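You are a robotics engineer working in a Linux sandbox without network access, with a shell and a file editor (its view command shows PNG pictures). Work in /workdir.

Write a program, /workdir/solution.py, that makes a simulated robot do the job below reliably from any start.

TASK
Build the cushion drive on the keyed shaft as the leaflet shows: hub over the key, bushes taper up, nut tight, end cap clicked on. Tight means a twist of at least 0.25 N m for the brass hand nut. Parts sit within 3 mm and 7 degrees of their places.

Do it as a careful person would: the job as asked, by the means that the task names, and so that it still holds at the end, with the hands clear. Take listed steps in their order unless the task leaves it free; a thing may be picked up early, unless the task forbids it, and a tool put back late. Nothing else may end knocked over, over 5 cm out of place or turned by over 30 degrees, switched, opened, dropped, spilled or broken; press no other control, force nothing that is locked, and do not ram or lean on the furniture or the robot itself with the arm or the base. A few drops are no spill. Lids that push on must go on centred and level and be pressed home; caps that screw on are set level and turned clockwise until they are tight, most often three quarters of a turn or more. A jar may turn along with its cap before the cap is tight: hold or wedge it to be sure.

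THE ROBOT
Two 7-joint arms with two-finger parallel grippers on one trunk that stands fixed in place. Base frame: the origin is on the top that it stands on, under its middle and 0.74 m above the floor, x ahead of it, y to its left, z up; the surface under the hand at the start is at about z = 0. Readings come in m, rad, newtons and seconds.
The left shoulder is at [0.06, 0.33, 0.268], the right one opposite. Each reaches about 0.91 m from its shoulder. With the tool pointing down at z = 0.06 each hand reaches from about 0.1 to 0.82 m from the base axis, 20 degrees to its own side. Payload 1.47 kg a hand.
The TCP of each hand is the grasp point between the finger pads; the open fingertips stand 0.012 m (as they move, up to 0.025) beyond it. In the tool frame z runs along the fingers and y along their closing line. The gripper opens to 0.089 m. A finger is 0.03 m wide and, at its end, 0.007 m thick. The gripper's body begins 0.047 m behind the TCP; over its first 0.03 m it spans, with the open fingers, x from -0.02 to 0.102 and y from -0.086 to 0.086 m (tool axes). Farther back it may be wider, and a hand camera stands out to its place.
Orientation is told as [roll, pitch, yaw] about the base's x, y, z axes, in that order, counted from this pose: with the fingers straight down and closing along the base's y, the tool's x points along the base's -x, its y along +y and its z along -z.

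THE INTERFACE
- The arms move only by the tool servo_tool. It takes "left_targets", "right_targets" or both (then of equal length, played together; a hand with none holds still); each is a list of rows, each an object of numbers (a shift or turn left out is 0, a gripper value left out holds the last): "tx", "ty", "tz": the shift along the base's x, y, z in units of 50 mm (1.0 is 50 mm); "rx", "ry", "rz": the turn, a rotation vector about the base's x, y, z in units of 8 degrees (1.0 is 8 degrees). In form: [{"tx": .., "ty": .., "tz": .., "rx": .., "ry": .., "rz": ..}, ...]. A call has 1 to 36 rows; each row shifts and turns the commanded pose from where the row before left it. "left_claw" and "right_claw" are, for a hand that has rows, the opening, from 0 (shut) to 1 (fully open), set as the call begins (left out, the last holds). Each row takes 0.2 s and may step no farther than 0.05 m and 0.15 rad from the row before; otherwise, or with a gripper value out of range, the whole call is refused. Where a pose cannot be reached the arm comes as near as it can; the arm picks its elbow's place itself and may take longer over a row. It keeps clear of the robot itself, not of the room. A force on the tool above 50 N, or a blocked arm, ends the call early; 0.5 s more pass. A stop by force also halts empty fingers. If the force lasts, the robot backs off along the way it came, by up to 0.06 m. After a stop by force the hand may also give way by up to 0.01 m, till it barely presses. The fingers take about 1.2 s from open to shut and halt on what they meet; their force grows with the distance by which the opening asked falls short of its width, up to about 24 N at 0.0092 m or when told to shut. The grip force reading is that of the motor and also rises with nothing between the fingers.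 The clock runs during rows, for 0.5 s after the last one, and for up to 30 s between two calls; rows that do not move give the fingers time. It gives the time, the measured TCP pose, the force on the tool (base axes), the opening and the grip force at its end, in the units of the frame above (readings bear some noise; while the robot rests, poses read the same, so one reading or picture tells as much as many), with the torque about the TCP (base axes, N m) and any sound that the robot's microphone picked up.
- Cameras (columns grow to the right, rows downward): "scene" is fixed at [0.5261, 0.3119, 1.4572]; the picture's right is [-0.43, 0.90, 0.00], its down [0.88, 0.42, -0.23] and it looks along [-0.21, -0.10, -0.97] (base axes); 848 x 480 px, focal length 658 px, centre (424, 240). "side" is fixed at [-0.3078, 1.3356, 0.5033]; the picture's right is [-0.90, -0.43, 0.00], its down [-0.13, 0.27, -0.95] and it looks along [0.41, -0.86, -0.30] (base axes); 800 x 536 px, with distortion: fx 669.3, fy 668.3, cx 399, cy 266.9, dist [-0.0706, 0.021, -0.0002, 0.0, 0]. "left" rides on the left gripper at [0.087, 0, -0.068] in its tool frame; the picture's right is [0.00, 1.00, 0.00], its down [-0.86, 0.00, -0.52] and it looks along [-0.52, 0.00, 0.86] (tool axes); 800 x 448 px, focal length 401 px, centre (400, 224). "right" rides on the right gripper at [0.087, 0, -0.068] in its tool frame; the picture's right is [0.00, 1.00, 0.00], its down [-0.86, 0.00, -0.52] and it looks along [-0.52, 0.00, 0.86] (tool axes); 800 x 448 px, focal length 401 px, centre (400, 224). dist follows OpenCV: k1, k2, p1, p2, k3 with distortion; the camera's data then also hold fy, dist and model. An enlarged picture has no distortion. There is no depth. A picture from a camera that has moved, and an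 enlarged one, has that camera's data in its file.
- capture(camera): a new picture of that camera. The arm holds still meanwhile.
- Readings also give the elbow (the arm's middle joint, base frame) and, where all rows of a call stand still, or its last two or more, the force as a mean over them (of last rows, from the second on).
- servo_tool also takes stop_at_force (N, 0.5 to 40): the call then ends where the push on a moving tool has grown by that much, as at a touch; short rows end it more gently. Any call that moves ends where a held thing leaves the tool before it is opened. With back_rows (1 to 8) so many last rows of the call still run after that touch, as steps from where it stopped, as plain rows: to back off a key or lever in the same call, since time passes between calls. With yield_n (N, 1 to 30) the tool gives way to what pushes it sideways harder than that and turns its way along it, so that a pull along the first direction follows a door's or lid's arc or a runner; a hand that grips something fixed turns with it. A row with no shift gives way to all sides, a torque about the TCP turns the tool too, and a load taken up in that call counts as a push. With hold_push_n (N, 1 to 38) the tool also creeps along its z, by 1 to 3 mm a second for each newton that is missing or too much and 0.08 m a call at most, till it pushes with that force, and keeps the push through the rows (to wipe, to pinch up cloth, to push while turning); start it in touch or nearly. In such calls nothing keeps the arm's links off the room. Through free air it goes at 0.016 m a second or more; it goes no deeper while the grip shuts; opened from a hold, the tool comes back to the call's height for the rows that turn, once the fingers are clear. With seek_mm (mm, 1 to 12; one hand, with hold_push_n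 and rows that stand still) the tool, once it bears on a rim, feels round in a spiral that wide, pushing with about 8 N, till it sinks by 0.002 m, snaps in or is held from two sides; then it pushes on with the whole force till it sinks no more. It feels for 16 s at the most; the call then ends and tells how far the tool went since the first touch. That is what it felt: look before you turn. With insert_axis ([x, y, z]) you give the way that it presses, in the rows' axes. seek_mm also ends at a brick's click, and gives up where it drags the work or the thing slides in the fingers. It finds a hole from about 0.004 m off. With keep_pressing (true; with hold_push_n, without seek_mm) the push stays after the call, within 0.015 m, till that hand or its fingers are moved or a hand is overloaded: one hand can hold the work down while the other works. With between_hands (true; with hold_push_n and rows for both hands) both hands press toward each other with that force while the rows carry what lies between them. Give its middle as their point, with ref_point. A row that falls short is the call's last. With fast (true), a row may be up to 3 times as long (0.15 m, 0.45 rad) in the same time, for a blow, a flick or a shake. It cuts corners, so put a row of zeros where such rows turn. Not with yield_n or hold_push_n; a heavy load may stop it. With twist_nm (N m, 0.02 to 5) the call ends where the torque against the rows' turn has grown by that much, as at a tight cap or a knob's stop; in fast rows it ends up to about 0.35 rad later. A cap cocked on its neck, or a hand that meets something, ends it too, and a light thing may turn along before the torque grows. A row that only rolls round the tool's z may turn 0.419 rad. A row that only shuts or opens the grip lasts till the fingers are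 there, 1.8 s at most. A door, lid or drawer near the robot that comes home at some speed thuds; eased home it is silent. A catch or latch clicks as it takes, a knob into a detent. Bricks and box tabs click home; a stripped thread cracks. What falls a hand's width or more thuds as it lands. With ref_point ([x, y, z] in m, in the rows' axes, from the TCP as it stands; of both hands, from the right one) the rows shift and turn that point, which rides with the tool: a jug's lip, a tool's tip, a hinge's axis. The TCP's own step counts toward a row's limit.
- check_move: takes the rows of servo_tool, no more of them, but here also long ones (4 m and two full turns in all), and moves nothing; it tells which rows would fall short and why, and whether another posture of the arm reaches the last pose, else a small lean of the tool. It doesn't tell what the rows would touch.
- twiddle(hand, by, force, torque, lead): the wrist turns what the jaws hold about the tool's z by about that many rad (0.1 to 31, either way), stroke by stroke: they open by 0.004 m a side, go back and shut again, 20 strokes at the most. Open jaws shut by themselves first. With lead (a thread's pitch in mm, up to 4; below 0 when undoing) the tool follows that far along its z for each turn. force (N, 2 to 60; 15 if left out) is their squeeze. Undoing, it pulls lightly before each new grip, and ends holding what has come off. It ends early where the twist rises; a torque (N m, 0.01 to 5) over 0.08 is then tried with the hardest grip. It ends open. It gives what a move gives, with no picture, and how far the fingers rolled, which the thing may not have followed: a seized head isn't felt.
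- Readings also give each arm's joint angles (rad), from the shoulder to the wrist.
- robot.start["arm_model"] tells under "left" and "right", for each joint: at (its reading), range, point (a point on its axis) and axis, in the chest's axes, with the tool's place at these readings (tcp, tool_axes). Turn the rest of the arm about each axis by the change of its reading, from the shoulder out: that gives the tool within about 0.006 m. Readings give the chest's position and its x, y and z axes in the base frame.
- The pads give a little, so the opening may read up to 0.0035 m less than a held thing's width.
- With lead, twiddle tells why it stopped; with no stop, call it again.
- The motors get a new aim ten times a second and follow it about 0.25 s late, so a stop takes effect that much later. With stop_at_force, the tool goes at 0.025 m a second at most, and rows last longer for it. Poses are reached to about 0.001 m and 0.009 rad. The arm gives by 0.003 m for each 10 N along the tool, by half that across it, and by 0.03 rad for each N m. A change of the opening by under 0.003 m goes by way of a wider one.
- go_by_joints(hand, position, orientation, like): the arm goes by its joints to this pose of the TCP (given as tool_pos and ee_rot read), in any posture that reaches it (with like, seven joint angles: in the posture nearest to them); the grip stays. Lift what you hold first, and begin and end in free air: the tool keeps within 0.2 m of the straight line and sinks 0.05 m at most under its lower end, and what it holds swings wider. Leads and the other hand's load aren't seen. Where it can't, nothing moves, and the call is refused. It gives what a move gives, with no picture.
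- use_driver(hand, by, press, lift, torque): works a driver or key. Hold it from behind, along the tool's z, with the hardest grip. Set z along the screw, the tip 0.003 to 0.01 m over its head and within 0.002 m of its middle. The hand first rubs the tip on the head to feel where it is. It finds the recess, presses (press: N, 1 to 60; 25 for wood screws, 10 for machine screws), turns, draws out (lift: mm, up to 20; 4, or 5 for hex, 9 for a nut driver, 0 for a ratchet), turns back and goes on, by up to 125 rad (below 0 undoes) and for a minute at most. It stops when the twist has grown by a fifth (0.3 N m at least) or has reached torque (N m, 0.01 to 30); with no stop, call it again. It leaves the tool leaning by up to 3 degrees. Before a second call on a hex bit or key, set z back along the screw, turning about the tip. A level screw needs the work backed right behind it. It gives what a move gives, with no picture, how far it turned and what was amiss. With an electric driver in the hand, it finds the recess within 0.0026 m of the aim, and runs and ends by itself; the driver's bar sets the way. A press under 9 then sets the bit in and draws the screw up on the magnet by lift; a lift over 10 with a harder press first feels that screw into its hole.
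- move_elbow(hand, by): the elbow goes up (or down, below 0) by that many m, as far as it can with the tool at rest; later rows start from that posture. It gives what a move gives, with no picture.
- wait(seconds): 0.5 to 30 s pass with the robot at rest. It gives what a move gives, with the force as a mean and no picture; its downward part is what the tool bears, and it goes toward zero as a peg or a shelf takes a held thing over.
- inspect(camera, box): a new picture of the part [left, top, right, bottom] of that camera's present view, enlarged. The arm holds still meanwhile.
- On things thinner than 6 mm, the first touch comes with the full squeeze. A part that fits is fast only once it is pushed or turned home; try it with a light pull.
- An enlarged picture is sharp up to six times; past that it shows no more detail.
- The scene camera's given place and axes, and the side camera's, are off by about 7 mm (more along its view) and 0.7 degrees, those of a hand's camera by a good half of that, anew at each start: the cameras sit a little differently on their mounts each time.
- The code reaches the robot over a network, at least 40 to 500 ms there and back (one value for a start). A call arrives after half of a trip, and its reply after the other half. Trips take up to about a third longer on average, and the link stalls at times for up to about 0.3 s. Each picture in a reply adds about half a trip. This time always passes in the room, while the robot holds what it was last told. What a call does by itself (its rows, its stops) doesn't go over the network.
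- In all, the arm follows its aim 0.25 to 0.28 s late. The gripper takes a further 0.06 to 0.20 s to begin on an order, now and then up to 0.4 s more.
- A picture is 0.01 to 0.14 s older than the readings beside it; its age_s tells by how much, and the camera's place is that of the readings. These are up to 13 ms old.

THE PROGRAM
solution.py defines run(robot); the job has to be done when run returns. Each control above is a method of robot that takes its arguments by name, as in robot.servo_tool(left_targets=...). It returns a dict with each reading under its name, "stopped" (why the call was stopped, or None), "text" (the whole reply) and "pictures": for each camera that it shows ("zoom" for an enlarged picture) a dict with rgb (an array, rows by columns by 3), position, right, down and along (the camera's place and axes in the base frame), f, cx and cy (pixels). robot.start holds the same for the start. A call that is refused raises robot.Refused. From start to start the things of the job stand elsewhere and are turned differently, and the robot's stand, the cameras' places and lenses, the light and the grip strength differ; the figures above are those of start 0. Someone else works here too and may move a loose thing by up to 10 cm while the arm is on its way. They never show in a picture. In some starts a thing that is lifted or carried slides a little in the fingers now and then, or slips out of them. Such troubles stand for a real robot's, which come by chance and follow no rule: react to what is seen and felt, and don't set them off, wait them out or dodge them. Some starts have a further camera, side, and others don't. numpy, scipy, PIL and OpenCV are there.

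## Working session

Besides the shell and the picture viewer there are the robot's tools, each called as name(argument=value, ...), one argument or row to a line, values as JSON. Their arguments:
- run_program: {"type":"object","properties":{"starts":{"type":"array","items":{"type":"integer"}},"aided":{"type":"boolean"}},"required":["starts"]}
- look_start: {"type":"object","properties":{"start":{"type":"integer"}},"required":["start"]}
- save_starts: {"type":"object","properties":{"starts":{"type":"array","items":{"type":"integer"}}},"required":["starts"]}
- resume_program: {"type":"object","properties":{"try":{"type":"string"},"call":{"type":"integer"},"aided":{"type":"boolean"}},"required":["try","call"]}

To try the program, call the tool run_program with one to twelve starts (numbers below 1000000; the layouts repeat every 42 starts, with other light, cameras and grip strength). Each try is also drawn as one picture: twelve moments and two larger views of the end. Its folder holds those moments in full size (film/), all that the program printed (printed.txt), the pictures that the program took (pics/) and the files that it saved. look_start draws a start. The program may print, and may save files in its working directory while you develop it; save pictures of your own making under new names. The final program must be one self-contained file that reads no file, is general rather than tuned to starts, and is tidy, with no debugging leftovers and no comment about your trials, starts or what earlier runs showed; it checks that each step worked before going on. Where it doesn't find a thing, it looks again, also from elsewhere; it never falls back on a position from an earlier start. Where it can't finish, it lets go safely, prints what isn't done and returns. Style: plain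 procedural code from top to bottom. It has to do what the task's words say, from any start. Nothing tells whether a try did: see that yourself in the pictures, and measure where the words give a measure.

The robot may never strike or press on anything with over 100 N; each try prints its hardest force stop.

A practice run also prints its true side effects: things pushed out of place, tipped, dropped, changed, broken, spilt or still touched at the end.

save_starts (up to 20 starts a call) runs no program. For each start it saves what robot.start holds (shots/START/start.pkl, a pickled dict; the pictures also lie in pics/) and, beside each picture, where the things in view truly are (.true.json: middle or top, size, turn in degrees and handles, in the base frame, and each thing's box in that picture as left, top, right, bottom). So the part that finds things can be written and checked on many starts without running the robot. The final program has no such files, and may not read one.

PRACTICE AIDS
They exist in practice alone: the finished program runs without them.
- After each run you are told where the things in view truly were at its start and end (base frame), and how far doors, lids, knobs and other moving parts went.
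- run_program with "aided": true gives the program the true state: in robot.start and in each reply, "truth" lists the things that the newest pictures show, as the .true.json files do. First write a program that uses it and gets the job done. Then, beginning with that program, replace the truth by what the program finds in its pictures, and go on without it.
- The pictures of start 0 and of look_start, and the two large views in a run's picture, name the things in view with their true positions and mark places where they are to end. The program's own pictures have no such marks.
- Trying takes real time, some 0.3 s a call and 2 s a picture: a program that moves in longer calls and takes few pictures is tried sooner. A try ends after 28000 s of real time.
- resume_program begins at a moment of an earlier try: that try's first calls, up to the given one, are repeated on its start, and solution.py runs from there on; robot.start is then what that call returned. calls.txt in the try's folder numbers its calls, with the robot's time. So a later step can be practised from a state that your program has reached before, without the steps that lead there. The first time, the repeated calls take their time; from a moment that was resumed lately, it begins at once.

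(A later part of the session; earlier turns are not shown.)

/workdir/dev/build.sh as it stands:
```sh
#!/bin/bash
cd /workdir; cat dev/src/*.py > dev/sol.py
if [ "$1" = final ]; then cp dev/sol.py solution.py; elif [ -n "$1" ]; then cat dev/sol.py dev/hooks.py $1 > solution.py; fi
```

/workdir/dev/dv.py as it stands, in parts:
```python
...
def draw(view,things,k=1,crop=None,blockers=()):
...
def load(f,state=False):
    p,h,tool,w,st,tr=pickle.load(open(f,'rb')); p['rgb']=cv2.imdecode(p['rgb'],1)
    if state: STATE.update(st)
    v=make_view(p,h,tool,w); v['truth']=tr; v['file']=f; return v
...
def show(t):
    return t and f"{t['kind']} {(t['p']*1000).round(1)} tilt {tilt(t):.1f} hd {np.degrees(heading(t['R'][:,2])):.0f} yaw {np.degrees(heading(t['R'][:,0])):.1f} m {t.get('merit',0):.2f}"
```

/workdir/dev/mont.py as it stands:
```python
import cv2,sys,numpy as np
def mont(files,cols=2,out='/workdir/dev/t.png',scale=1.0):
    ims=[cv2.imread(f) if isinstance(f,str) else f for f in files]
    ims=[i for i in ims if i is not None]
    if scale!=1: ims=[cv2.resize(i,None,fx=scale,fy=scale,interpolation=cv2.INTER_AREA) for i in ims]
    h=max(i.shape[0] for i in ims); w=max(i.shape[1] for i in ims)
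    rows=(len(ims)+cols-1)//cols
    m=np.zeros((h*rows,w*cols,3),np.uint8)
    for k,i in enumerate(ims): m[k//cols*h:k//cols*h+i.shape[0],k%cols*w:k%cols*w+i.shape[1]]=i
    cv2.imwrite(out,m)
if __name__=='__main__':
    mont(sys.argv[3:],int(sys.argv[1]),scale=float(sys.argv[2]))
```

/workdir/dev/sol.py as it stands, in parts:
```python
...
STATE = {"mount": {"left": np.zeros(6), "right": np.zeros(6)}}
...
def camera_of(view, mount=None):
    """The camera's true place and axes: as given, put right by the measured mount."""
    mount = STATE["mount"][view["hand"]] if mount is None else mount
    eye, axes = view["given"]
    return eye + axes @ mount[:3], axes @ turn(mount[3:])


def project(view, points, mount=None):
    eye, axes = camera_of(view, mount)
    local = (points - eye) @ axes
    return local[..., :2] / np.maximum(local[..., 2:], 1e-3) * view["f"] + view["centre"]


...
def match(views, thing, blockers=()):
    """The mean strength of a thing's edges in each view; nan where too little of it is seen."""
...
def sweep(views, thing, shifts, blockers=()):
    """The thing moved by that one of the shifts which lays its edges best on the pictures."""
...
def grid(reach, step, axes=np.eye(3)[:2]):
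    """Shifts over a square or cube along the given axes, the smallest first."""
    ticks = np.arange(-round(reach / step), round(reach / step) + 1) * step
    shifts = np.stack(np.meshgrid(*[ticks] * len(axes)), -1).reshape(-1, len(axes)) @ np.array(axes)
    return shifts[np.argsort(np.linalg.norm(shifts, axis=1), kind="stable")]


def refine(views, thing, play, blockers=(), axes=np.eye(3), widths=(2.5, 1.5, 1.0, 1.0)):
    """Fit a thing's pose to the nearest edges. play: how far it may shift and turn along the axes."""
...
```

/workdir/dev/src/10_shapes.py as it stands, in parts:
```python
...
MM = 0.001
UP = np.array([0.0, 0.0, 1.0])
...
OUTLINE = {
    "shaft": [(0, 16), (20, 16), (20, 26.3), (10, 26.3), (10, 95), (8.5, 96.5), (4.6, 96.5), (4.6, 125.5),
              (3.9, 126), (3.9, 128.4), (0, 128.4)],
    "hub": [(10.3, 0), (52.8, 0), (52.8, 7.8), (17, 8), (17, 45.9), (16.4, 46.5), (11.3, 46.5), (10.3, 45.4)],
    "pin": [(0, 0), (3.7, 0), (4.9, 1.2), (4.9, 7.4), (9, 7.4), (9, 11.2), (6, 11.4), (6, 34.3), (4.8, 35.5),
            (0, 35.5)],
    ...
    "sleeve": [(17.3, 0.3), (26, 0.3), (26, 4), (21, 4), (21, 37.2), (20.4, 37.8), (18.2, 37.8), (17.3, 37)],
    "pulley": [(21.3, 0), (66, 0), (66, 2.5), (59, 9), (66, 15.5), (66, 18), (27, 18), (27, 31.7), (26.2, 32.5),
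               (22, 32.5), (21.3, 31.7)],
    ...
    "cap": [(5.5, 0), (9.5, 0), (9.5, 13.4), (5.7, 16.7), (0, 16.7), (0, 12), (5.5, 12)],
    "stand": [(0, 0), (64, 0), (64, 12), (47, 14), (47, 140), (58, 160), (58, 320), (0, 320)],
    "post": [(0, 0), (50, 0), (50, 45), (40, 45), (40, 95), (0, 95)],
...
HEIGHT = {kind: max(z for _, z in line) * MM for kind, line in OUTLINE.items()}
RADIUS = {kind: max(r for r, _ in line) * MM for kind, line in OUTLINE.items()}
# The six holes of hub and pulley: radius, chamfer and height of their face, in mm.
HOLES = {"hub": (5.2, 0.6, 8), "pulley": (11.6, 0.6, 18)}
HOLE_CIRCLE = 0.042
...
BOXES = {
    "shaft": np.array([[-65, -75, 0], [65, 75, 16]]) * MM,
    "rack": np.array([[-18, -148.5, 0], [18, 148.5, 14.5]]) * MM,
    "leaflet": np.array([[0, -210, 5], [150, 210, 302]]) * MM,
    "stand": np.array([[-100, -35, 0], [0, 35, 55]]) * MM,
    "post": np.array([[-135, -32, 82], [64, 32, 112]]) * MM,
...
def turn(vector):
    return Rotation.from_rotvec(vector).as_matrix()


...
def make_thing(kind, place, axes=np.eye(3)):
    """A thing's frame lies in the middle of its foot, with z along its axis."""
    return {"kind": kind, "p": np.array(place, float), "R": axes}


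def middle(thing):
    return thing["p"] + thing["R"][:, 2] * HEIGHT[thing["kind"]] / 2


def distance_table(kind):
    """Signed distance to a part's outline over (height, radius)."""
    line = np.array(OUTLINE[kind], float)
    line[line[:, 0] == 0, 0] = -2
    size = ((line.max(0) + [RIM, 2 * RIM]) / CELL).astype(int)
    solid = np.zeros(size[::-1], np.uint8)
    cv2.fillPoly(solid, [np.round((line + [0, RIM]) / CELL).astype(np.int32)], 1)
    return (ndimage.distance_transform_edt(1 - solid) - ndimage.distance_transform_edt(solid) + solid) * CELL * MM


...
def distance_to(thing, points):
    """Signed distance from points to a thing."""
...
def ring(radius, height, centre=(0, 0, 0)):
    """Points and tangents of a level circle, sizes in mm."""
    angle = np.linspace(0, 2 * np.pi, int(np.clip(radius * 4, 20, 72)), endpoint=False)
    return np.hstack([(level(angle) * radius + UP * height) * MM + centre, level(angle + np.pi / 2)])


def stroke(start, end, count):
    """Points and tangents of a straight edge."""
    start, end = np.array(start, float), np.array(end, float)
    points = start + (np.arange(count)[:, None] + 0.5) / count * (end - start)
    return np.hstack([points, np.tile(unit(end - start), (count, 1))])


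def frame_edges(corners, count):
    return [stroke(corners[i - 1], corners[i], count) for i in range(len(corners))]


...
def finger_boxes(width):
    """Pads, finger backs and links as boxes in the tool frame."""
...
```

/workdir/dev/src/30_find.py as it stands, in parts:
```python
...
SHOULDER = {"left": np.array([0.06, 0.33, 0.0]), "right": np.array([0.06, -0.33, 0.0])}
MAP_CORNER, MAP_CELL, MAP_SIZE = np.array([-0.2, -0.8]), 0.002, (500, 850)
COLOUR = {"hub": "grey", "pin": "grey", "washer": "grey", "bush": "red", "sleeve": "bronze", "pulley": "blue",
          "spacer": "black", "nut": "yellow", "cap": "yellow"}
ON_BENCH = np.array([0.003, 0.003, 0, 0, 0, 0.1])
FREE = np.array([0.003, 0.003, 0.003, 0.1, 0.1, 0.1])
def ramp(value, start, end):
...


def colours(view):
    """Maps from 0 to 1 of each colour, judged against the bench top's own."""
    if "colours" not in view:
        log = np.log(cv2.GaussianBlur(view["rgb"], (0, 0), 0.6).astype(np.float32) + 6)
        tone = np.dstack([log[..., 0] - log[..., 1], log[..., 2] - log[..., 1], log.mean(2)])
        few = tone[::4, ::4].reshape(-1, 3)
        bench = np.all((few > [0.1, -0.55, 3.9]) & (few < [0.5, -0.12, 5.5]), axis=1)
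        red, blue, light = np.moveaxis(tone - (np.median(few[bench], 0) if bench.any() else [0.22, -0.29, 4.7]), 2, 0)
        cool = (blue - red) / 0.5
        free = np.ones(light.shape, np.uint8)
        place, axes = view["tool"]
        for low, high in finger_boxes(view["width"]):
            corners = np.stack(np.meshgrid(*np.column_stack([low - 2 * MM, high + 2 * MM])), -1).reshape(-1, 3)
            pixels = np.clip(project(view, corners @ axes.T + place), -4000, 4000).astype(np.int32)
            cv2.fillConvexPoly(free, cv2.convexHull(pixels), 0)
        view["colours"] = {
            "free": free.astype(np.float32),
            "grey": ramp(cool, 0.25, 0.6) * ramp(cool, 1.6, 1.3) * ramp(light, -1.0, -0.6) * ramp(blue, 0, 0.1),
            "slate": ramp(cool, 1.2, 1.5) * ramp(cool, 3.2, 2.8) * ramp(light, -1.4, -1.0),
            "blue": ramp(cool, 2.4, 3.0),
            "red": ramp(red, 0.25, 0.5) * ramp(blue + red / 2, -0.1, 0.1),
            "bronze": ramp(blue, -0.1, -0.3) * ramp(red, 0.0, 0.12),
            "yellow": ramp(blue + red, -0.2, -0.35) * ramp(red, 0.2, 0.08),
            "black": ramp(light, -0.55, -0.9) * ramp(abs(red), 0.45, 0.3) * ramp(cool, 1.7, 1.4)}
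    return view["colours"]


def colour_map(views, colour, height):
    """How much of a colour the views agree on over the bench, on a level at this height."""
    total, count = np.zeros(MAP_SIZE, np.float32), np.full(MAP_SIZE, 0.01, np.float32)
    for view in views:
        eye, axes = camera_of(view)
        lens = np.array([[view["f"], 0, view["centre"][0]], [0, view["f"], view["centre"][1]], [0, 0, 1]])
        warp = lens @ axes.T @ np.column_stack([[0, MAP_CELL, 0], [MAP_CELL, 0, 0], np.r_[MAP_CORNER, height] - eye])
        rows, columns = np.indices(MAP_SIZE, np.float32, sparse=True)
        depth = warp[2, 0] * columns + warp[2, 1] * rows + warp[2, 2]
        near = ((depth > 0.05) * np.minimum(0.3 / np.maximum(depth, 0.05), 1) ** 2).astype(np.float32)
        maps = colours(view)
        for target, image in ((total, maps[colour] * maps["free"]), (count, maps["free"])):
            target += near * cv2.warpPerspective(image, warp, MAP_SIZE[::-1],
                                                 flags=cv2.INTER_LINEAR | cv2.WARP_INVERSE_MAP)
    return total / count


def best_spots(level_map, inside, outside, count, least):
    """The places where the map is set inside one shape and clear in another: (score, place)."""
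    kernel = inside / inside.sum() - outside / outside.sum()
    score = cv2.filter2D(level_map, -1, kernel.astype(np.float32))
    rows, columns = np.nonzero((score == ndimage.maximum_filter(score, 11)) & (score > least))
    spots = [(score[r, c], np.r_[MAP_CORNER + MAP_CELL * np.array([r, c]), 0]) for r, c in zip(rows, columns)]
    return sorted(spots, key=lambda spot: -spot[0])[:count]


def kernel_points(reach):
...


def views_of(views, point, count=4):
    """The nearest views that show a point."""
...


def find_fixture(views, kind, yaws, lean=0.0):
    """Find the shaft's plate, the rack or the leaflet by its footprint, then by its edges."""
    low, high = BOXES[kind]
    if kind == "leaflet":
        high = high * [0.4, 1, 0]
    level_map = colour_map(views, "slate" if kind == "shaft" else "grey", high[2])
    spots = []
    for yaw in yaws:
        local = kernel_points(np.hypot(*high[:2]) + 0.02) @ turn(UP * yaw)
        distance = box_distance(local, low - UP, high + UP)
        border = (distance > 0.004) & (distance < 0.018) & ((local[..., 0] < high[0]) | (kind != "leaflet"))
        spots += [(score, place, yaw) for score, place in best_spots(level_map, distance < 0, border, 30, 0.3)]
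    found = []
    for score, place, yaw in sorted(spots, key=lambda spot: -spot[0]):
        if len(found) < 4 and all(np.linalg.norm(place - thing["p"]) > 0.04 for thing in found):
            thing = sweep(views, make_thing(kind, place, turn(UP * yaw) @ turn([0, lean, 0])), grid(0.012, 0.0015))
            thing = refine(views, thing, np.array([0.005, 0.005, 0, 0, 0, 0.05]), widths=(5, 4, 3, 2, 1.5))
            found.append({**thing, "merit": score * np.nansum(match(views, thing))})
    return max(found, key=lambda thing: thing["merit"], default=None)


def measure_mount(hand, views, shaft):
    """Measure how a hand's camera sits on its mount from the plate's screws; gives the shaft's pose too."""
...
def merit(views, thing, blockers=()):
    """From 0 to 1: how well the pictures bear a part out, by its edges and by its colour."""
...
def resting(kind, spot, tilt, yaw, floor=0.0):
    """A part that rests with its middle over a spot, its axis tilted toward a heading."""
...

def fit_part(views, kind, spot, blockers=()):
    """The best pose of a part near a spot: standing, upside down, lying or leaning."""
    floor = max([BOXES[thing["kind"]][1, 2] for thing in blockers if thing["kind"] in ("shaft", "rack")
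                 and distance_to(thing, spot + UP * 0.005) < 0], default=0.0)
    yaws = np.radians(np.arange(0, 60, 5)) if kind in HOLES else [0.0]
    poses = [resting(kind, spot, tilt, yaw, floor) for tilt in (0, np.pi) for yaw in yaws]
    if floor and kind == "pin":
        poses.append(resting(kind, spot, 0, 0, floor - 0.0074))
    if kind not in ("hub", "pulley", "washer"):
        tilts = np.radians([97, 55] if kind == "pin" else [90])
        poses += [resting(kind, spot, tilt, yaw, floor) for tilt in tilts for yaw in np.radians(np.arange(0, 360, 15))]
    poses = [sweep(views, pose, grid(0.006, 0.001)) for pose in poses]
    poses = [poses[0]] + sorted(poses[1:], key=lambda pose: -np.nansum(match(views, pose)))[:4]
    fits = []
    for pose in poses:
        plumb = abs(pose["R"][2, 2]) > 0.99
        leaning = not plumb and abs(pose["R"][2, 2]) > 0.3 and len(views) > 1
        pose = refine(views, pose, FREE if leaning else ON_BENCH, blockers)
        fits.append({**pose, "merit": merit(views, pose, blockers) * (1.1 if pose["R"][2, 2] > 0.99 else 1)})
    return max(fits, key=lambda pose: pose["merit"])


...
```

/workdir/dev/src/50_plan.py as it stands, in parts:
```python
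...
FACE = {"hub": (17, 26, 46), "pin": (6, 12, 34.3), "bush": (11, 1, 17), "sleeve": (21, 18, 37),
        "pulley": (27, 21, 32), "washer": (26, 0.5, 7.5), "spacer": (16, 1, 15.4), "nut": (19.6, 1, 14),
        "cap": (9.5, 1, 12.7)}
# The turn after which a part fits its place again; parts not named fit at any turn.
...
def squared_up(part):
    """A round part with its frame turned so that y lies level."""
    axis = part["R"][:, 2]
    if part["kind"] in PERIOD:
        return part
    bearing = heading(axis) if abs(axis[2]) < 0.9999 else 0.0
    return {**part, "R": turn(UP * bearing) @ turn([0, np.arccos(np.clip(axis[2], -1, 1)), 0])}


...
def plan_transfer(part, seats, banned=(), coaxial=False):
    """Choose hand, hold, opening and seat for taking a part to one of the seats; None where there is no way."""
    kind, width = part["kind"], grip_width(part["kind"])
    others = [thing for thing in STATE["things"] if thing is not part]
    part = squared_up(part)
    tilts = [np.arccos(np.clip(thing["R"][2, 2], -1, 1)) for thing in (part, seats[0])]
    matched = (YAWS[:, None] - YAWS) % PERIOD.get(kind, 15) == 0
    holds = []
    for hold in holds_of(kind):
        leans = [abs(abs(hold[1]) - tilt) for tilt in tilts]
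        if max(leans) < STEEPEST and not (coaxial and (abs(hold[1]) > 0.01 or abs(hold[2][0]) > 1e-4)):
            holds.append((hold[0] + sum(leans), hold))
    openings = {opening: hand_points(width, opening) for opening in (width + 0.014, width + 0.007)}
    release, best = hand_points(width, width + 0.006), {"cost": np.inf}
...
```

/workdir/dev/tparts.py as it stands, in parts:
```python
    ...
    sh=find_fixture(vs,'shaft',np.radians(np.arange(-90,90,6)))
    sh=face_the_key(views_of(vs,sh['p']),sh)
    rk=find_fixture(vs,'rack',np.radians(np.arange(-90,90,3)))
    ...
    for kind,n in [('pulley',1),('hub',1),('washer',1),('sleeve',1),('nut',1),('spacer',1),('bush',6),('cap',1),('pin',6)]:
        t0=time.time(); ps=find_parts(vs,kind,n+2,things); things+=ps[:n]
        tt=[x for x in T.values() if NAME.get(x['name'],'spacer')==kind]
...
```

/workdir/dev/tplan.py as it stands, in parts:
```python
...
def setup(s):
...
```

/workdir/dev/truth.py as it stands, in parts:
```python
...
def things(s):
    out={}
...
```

View /workdir/dev/t1.png

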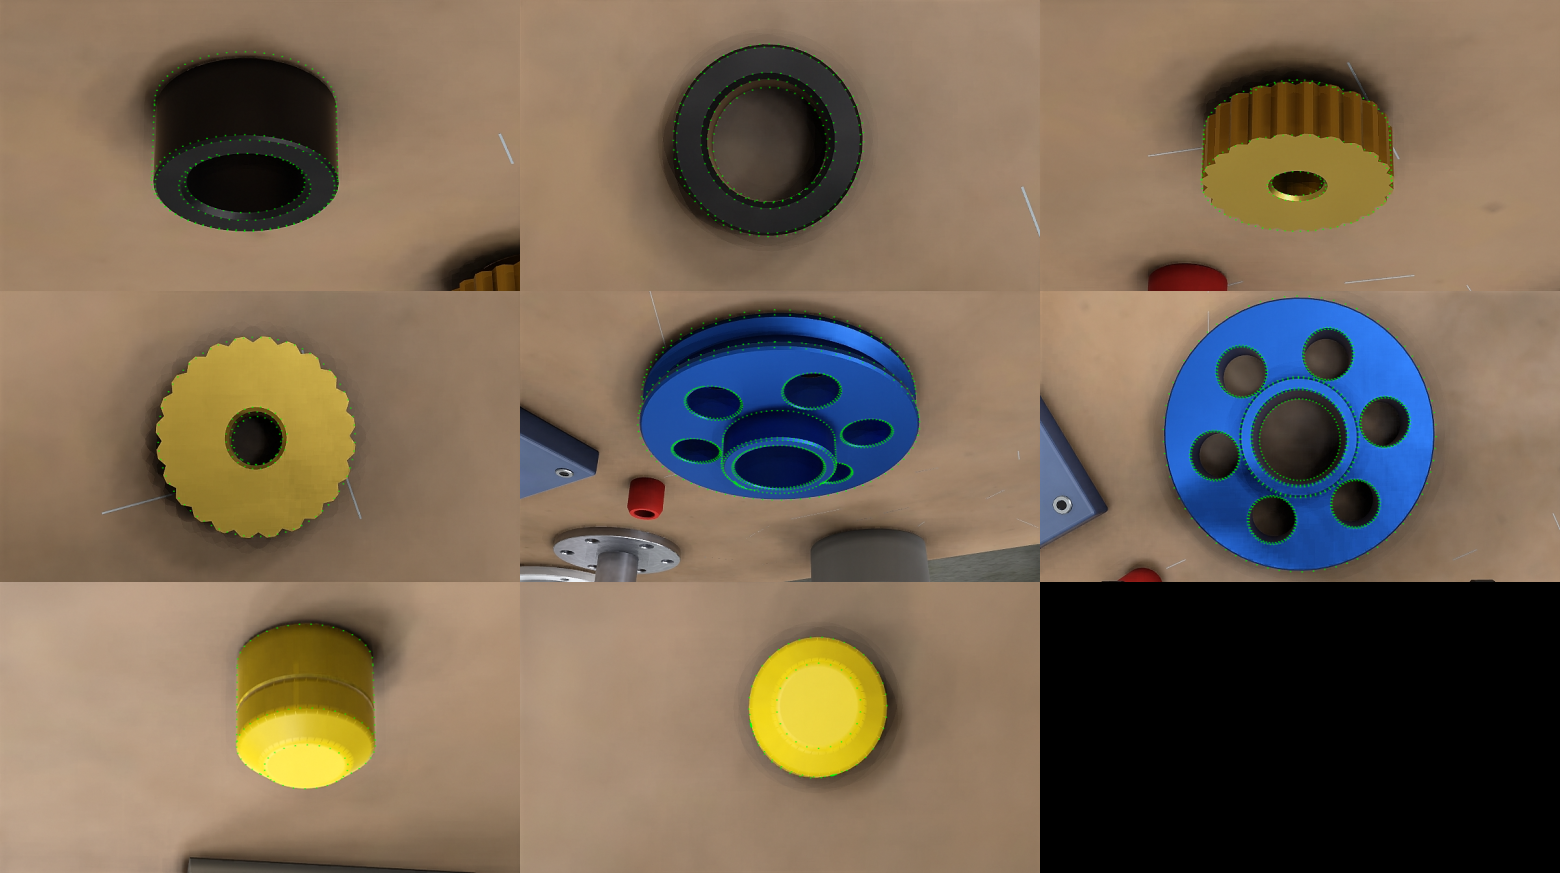

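```bash
cd /workdir/dev; python3 - <<'E'
p='src/10_shapes.py'; s=open(p).read()
a=s.index('    "pulley": [(21.3'); b=s.index('    "stand": [(0, 0)')
s=s[:a]+'''    "pulley": [(21.3, 0), (64.6, 0), (65.6, 1.2), (65.6, 3.5), (58.5, 9.7), (65.6, 16), (65.6, 18), (26.9, 18),
               (26.9, 32), (26, 33), (21.3, 32.8)],
    "washer": [(10.3, 0), (26, 0), (26, 7.4), (25.4, 8), (11.3, 8), (10.3, 7)],
    "spacer": [(10.3, 0), (14.6, 0), (15.9, 1.4), (15.9, 16.5), (15.4, 17), (11.2, 17), (10.3, 16)],
    "nut": [(5.3, 0), (12, 0), (12, 6), (19.5, 6), (19.5, 18), (6.1, 18), (5.3, 17.2)],
    "cap": [(5.5, 0), (9.5, 0), (9.5, 13.5), (5.6, 16.7), (0, 16.7), (0, 12), (5.5, 12)],
'''+s[b:]
s=s.replace('"pulley": (11.6, 0.6, 18)','"pulley": (11.7, 0.1, 18)')
s=s.replace('''def distance_table(kind):''','''def tilt_of(thing):
    return np.arccos(np.clip(thing["R"][2, 2], -1, 1))


def corners(low, high):
    return np.stack(np.meshgrid(*np.column_stack([low, high])), -1).reshape(-1, 3)


def distance_table(kind):''')
s=s.replace('''def frame_edges(corners, count):
    return [stroke(corners[i - 1], corners[i], count) for i in range(len(corners))]''','''def frame_edges(ends, count):
    return [stroke(ends[i - 1], ends[i], count) for i in range(len(ends))]''')
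open(p,'w').write(s)

p='src/30_find.py'; s=open(p).read()
s=s.replace('''        free = np.ones(light.shape, np.uint8)
        place, axes = view["tool"]
        for low, high in finger_boxes(view["width"]):
            corners = np.stack(np.meshgrid(*np.column_stack([low - 2 * MM, high + 2 * MM])), -1).reshape(-1, 3)
            pixels = np.clip(project(view, corners @ axes.T + place), -4000, 4000).astype(np.int32)
            cv2.fillConvexPoly(free, cv2.convexHull(pixels), 0)
        view["colours"] = {
            "free": free.astype(np.float32),
            "grey": ramp(cool, 0.25, 0.6) * ramp(cool, 1.6, 1.3) * ramp(light, -1.0, -0.6) * ramp(blue, 0, 0.1),
''','''        view["colours"] = {
            "bench": ramp(np.hypot(red, blue), 0.22, 0.12) * ramp(light, -1.0, -0.6),
            "grey": ramp(cool, 0.2, 0.5) * ramp(cool, 1.6, 1.3) * ramp(light, -1.0, -0.6) * ramp(blue, 0, 0.1),
''')
a=s.index('def colour_map'); b=s.index('def best_spots')
s=s[:a]+'''def open_pixels(view, things):
    """1 where the picture shows neither the fingers nor one of these things."""
    place, axes = view["tool"]
    hulls = [corners(low - 2 * MM, high + 2 * MM) @ axes.T + place for low, high in finger_boxes(view["width"])]
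    for thing in things:
        kind = thing["kind"]
        rings = [ring(r + 1, z)[::2, :3] for r, z in OUTLINE.get(kind, [])]
        pieces = [np.vstack(pair) for pair in zip(rings, rings[1:])]
        if kind in BOXES and kind != "shaft":
            pieces.append(corners(BOXES[kind][0] - 1.5 * MM, BOXES[kind][1] + 1.5 * MM))
        hulls += [piece @ thing["R"].T + thing["p"] for piece in pieces]
    mask = np.ones(view["rgb"].shape[:2], np.uint8)
    eye, lens = camera_of(view)
    for hull in hulls:
        ahead = hull[(hull - eye) @ lens[:, 2] > 0.01]
        if len(ahead) > 2:
            cv2.fillConvexPoly(mask, cv2.convexHull(project(view, ahead).astype(np.int32)), 0)
    return mask


def colour_map(views, masks, colour, height):
    """How much of a colour the views agree on over the bench, on a level at this height."""
    total, count = np.zeros(MAP_SIZE, np.float32), np.full(MAP_SIZE, 0.05, np.float32)
    for view, mask in zip(views, masks):
        eye, axes = camera_of(view)
        lens = np.array([[view["f"], 0, view["centre"][0]], [0, view["f"], view["centre"][1]], [0, 0, 1]])
        warp = lens @ axes.T @ np.column_stack([[0, MAP_CELL, 0], [MAP_CELL, 0, 0], np.r_[MAP_CORNER, height] - eye])
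        rows, columns = np.indices(MAP_SIZE, np.float32, sparse=True)
        depth = np.float32(warp[2, 0]) * columns + np.float32(warp[2, 1]) * rows + np.float32(warp[2, 2])
        near = (depth > 0.05) * np.minimum(0.3 / np.maximum(depth, 0.05), 1) ** 2
        for target, image in ((total, colours(view)[colour] * mask), (count, mask.astype(np.float32))):
            target += near * cv2.warpPerspective(image, warp, MAP_SIZE[::-1],
                                                 flags=cv2.INTER_LINEAR | cv2.WARP_INVERSE_MAP)
    return total / count


'''+s[b:]
s=s.replace('''    level_map = colour_map(views, "slate" if kind == "shaft" else "grey", high[2])''','''    masks = [open_pixels(view, []) for view in views]
    level_map = colour_map(views, masks, "slate" if kind == "shaft" else "grey", high[2])''')
a=s.index('def fit_part')
s=s[:a]+'''def things_near(things, point, reach=0.12):
    return [thing for thing in things if thing["kind"] in BOXES or np.linalg.norm(middle(thing) - point) < reach]


def floor_at(spot, things):
    """The height of what a part over this spot rests on."""
    return max([BOXES[thing["kind"]][1, 2] for thing in things if thing["kind"] in ("shaft", "rack")
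                and distance_to(thing, spot * [1, 1, 0] + UP * 0.005) < 0], default=0.0)


def polish(views, pose, play, blockers):
    pose = refine(views, pose, play, blockers)
    return {**pose, "merit": merit(views, pose, blockers)}


def fit_standing(views, kind, spot, things):
    """The best pose of a part that stands near a spot, either way up."""
    blockers, floor = things_near(things, spot), floor_at(spot, things)
    poses = [resting(kind, spot, 0, 0, floor)]
    if kind not in ("washer", "spacer"):
        poses.append(resting(kind, spot, np.pi, 0, floor))
    if floor and kind == "pin":
        poses.append(resting(kind, spot, 0, 0, floor - 0.0074))
    fits = []
    for pose in poses:
        pose = sweep(views, pose, grid(0.007, 0.001), blockers)
        if kind in HOLES:
            turned = [{**pose, "R": turn(UP * yaw) @ pose["R"]} for yaw in np.radians(np.arange(0, 60, 4))]
            pose = max(turned, key=lambda each: np.nansum(match(views[:2], each)))
        fits.append(polish(views, pose, ON_BENCH, blockers))
    return max(fits, key=lambda pose: pose["merit"] + 0.03 * pose["R"][2, 2])


def fit_fallen(views, kind, spot, things):
    """The best pose of a part that lies or leans near a spot."""
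    blockers = things_near(things, spot)
    fits = []
    for tilt in np.radians([97, 55, 125] if kind == "pin" else [90, 45]):
        lying = abs(np.cos(tilt)) < 0.2
        if lying or (len(views) > 1 and min(distance_to(thing, spot + UP * 0.005) for thing in blockers) < 0.015):
            poses = [sweep(views, resting(kind, spot, tilt, yaw, lying * floor_at(spot, things)), grid(0.009, 0.0015))
                     for yaw in np.radians(np.arange(0, 360, 15))]
            for pose in sorted(poses, key=lambda pose: -np.nansum(match(views, pose)))[:3]:
                if not lying:
                    pose = sweep(views, pose, grid(0.005, 0.00125, np.eye(3)), blockers)
                    pose = refine(views, pose, FREE * 2, blockers, widths=(4, 3, 2))
                fits.append(polish(views, pose, ON_BENCH if lying else FREE, blockers))
    return max(fits, key=lambda pose: pose["merit"])


def likely_spots(views, kind, things):
    """Spots on the bench that have a part's colour and size, the likeliest first."""
    radius, height = RADIUS[kind], HEIGHT[kind]
    masks = [open_pixels(view, things) for view in views]
    bench = cv2.blur(colour_map(views, masks, "bench", 0) + colour_map(views, masks, "slate", 0.016),
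                     (int(radius / MM) + 31,) * 2)
    away = np.linalg.norm(kernel_points(radius + 0.022), axis=-1)
    searches = [(0.008 if kind == "hub" else min(height / 2, radius), radius, max(radius, height / 2) + 0.007)]
    if kind == "pin":
        searches += [(height / 2, 0.007, 0.022), (height, 0.006, 0.013)]
    spots = [spot for level_height, inside, outside in searches
             for spot in best_spots(colour_map(views, masks, COLOUR[kind], level_height) * (bench > 0.25),
                                    away < inside, abs(away - outside) < 0.003, 40, 0.12)]
    spots = [spot for _, spot in sorted(spots, key=lambda spot: -spot[0])]
    for rack in [thing for thing in things if thing["kind"] == "rack" and kind == "pin"]:
        for along in np.arange(-0.12, 0.13, 0.04):
            spot = rack["p"] + rack["R"][:, 1] * along
            pin = sweep(views_of(views, spot), make_thing(kind, spot + UP * 0.0074),
                        np.arange(-0.02, 0.02, 0.001)[:, None] * rack["R"][:, 1], [rack])
            if merit(views_of(views, spot), pin, [rack]) > 0.35:
                spots.insert(0, pin["p"] * [1, 1, 0])
    return [spot for spot in spots if views_of(views, spot)]


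def find_parts(views, kind, count, things, decoys=()):
    """Up to count parts of a kind, the most certain first, apart from the things already known."""
    spots, found = likely_spots(views, kind, things), []
    for fit, tries in ((fit_standing, 3 * count + 4), (fit_fallen, count + 5)):
        tried = list(decoys)
        for spot in spots:
            sure = [part for part in found if part["merit"] > 0.5]
            if len(sure) >= count or len(tried) >= tries + len(decoys):
                break
            if (all(np.linalg.norm((spot - other)[:2]) > 0.008 for other in tried)
                    and all(np.linalg.norm((middle(part) - spot)[:2]) > RADIUS[kind] + 0.008 for part in sure)):
                tried.append(spot)
                found.append(fit(views_of(views, spot), kind, spot, things))
    parts = []
    for part in sorted(found, key=lambda part: -part["merit"]):
        inside = np.array([0.25, 0.5, 0.75])[:, None] * HEIGHT[kind] * part["R"][:, 2] + part["p"]
        if part["merit"] > 0.2 and all(distance_to(thing, inside).min() > 0.003 for thing in things + parts):
            parts.append(part)
    return parts[:count]
'''
open(p,'w').write(s)
p='src/50_plan.py'; s=open(p).read()
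s=s.replace('np.arccos(np.clip(axis[2], -1, 1))','tilt_of(part)').replace('[np.arccos(np.clip(thing["R"][2, 2], -1, 1)) for','[tilt_of(thing) for')
s=s.replace('"pulley": (27, 21, 32)','"pulley": (26.9, 19, 32)').replace('"spacer": (16, 1, 15.4), "nut": (19.6, 1, 14)','"spacer": (15.9, 2, 16.5), "nut": (19.6, 6, 18)').replace('(9.5, 1, 12.7)','(9.5, 1, 13.5)')
open(p,'w').write(s)
s=open('tparts.py').read()
s=s.replace("    sh=face_the_key","    for h in SHOULDER: sh=measure_mount(h,[v for v in vs if v['hand']==h and views_of([v],sh['p'])],sh) or sh\n    sh=face_the_key").replace('n+2,things','n+(kind=="pin"),things')
open('tparts.py','w').write(s)
E
./build.sh; python3 tparts.py /tmp/a.png 0 2 11 > /tmp/a.txt 2>&1 & python3 tparts.py /tmp/b.png 19 31 20 > /tmp/b.txt 2>&1; wait; cat /tmp/a.txt /tmp/b.txt; python3 -c "
import cv2,numpy as np
cv2.imwrite('t.png',np.vstack([cv2.imread('/tmp/a.png'),cv2.imread('/tmp/b.png')]))"
```

```text
0 ['shaft [299.3 150.   -0. ] tilt 0.0 hd 82 yaw -180.0 m 0.00', 'rack [409.2 351.    0. ] tilt 0.0 hd -95 yaw 0.1 m 8.99', 'leaflet [554.5 134.3   0. ] tilt 30.0 hd 2 yaw 2.1 m 2.45'] 10
   pulley 3s m0.80 t0/0 e0.6
   hub 3s m0.68 t0/0 e1.4
   washer 1s m0.78 t0/0 e0.8
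   sleeve 2s m0.70 t0/0 e1.4
   nut 1s m0.72 t0 [ 0.4  -0.07]
   spacer 1s m0.57 t0 [ 0.49 -0.1 ]
   bush 4s m0.77 t0/0 e0.5 | m0.76 t0/0 e1.0 | m0.76 t0/0 e0.8 | m0.76 t0/0 e0.6 | m0.75 t0/0 e1.2 | m0.73 t0/0 e1.1
   cap 1s m0.75 t0 [0.56 0.4 ]
   pin 14s m0.66 t0/0 e1.6 | m0.63 t0/0 e1.5 | m0.61 t0/0 e1.4 | m0.58 t0/0 e1.0 | m0.55 t0/0 e0.7 | m0.52 t0/0 e1.5 | Xm0.23 t97 [0.64 0.8 ]
2 ['shaft [300.1 -49.3  -0. ] tilt 0.0 hd -180 yaw -180.0 m 0.00', 'rack [410.4 151.2   0. ] tilt 0.0 hd -94 yaw -0.0 m 9.09', 'leaflet [545.4 -60.6   0. ] tilt 30.0 hd 3 yaw 3.1 m 2.46'] 10
   pulley 3s m0.78 t0/0 e0.9
   hub 2s m0.63 t0/0 e1.0
   washer 1s m0.71 t0/0 e0.8
   sleeve 2s m0.74 t0/0 e0.8
   nut 1s m0.77 t0 [ 0.35 -0.31]
   spacer 1s m0.62 t0 [ 0.16 -0.44]
   bush 4s m0.75 t0/0 e1.2 | m0.74 t0/0 e1.1 | m0.73 t0/0 e0.6 | m0.73 t0/0 e0.9 | m0.73 t0/0 e0.8 | m0.72 t0/0 e1.0
   cap 1s m0.72 t0 [0.48 0.24]
   pin 26s m0.57 t0/0 e0.9 | m0.54 t0/0 e0.7 | m0.52 t0/0 e1.2 | m0.52 t0/0 e1.3 | m0.50 t0/0 e1.1 | m0.48 t53/54 e1.0 | Xm0.34 t97 [ 0.77 -0.53]
11 ['shaft [300.8 -50.8  -0. ] tilt 0.0 hd 124 yaw -180.0 m 0.00', 'rack [410.6 149.5   0. ] tilt 0.0 hd 101 yaw 0.1 m 8.47', 'leaflet [539.2 -77.6   0. ] tilt 30.0 hd 1 yaw 1.0 m 2.46'] 8
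   pulley 3s m0.75 t0/0 e0.9
   hub 2s m0.62 t0/0 e1.5
   washer 1s m0.76 t0/0 e1.5
   sleeve 2s m0.62 t0/0 e1.0
   nut 1s m0.74 t0 [ 0.1  -0.11]
   spacer 1s m0.68 t0 [ 0.22 -0.26]
   bush 4s m0.74 t0/0 e1.7 | m0.74 t0/0 e1.1 | m0.74 t0/0 e1.2 | m0.74 t0/0 e2.0 | m0.73 t0/0 e1.4 | m0.71 t0/0 e1.6
   cap 1s m0.70 t0 [0.2  0.14]
   pin 22s m0.65 t0/0 e0.7 | m0.64 t0/0 e1.2 | m0.60 t0/0 e0.9 | m0.53 t0/0 e1.1 | m0.53 t0/0 e1.5 | m0.39 t52/52 e1.2 | Xm0.35 t97 [ 0.78 -0.49]
19 ['shaft [300.2  49.9  -0. ] tilt 0.0 hd 131 yaw 180.0 m 0.00', 'rack [410.  250.3   0. ] tilt 0.0 hd 94 yaw 0.1 m 9.04', 'leaflet [546.2  82.2   0. ] tilt 30.0 hd 0 yaw 0.3 m 2.22'] 11
   pulley 3s m0.76 t0/0 e0.7
   hub 3s m0.55 t0/0 e0.5
   washer 1s m0.63 t0/0 e0.8
   sleeve 2s m0.72 t0/0 e1.0
   nut 2s m0.70 t0 [ 0.47 -0.19]
   spacer 1s m0.60 t0 [ 0.41 -0.33]
   bush 4s m0.74 t0/0 e0.8 | m0.73 t0/0 e0.5 | m0.72 t0/0 e0.6 | m0.72 t0/0 e0.9 | m0.72 t0/0 e0.6 | m0.71 t0/0 e0.5
   cap 1s m0.69 t0 [0.35 0.33]
   pin 28s m0.69 t0/0 e0.6 | m0.59 t0/0 e0.3 | m0.53 t0/0 e0.3 | m0.48 t0/0 e0.6 | m0.40 t97/97 e0.7 | m0.38 t97/97 e0.2 | Xm0.38 t97 [0.67 0.7 ]
31 ['shaft [299.9 -50.2  -0. ] tilt 0.0 hd 127 yaw -180.0 m 0.00', 'rack [409.8 150.    0. ] tilt 0.0 hd 94 yaw 0.0 m 8.79', 'leaflet [ 548.4 -122.3    0. ] tilt 30.0 hd 3 yaw 3.3 m 3.56'] 9
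   pulley 3s m0.74 t0/0 e0.9
   hub 2s m0.58 t0/0 e0.8
   washer 1s m0.73 t0/0 e0.9
   sleeve 2s m0.66 t0/0 e0.9
   nut 1s m0.61 t0 [ 0.48 -0.02]
   spacer 1s m0.64 t0 [ 0.27 -0.29]
   bush 3s m0.75 t0/0 e0.9 | m0.74 t0/0 e0.5 | m0.73 t0/0 e0.5 | m0.73 t0/0 e1.1 | m0.72 t0/0 e1.0 | m0.68 t0/0 e0.9
   cap 1s m0.73 t0 [0.47 0.37]
   pin 15s m0.67 t0/0 e1.0 | m0.60 t0/0 e0.7 | m0.59 t0/0 e0.4 | m0.54 t0/0 e1.0 | m0.45 t97 [0.78 0.17] | m0.40 t97/97 e0.9 | Xm0.40 t97/97 e0.5
20 ['shaft [250.3 100.2  -0. ] tilt 0.0 hd 76 yaw 180.0 m 0.00', 'rack [360.5 300.4   0. ] tilt 0.0 hd 92 yaw 0.0 m 6.22', 'leaflet [504.4 168.5   0. ] tilt 30.0 hd 2 yaw 1.6 m 1.89'] 7
   pulley 3s m0.80 t0/0 e0.9
   hub 2s m0.65 t0/0 e0.7
   washer 8s 
   sleeve 1s m0.71 t0/0 e0.1
   nut 3s m0.29 t90 [0.41 0.36]
   spacer 1s m0.67 t0 [ 0.52 -0.14]
   bush 3s m0.77 t0/0 e0.6 | m0.75 t0/0 e0.8 | m0.75 t0/0 e1.0 | m0.75 t0/0 e0.6 | m0.75 t0/0 e1.1 | m0.74 t0/0 e0.9
   cap 1s 
   pin 14s m0.68 t0/0 e0.8 | m0.67 t0/0 e0.5 | m0.61 t0/0 e0.3 | m0.53 t0/0 e0.4 | m0.53 t0/0 e0.8 | m0.40 t97 [0.65 0.75] | Xm0.33 t36 [ 0.52 -0.05]
```

View /workdir/dev/t.png

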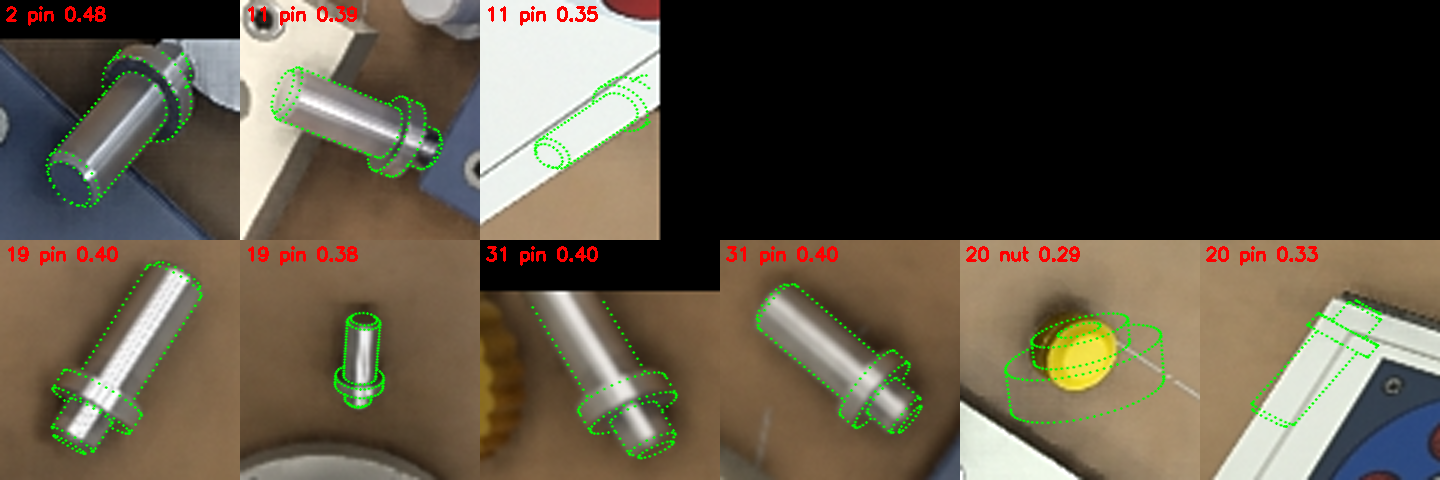

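```bash
cd /workdir/dev; python3 - <<'E'
p='src/30_find.py'; s=open(p).read()
s=s.replace('''            thing = sweep(views, make_thing(kind, place, turn(UP * yaw) @ turn([0, lean, 0])), grid(0.012, 0.0015))
''','''            thing = make_thing(kind, place, turn(UP * yaw) @ turn([0, lean, 0]))
            for shifts in (grid(0.012, 0.0015), grid(0.07, 0.001, thing["R"].T[1:2])) * 2:
                thing = sweep(views, thing, shifts)
''')
s=s.replace('np.array([0.25, 0.5, 0.75])','np.array([0.4, 0.6, 0.8])')
s=s.replace('''    return [spot for spot in spots if views_of(views, spot)]''','''    return [spot for spot in spots if views_of(views, spot)
            and min(np.linalg.norm(spot - foot) for foot in SHOULDER.values()) < 0.69]''')
open(p,'w').write(s)
E
./build.sh; python3 - <<'E'
from dv import *
from tplan import setup
ims=[]
for s in [0,11,19]:
    setup(s); d=f'../runs/009_start{s}'
    vs=[load(f) for f in sorted(glob.glob(d+'/v*.pkl'))]
    things,STATE['mount']=pickle.load(open(f'/tmp/things{s}.pkl','rb'))
    lf=find_fixture(vs,'leaflet',np.radians(np.arange(-30,30,3)),np.radians(30)); print(show(lf))
    l2=refine(vs,lf,np.array([.005,.005,.005,0,.05,.05]),widths=(5,4,3,2,1.5)); print(show(l2),np.nansum(match(vs,lf)),np.nansum(match(vs,l2)))
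    ims+=[draw(vs[k],[lf]) for k in (4,10,11)]
mont(ims,3,scale=.7)
E
```

```text
leaflet [554.6 134.2   0. ] tilt 30.0 hd 2 yaw 2.1 m 2.45
leaflet [554.2 135.1   0.8] tilt 29.9 hd 2 yaw 2.1 m 2.45 3.788679740860891 3.6482964202137715
leaflet [ 539.7 -119.1    0. ] tilt 30.0 hd 1 yaw 1.0 m 3.43
leaflet [ 539.6 -119.1    1.7] tilt 30.2 hd 1 yaw 1.0 m 3.43 5.176748496996603 5.50449000612973
leaflet [546.2  62.5   0. ] tilt 30.0 hd 0 yaw 0.4 m 3.48
leaflet [545.9  62.5   1.2] tilt 29.9 hd 0 yaw 0.3 m 3.48 5.193082354057705 5.345605052354301
```

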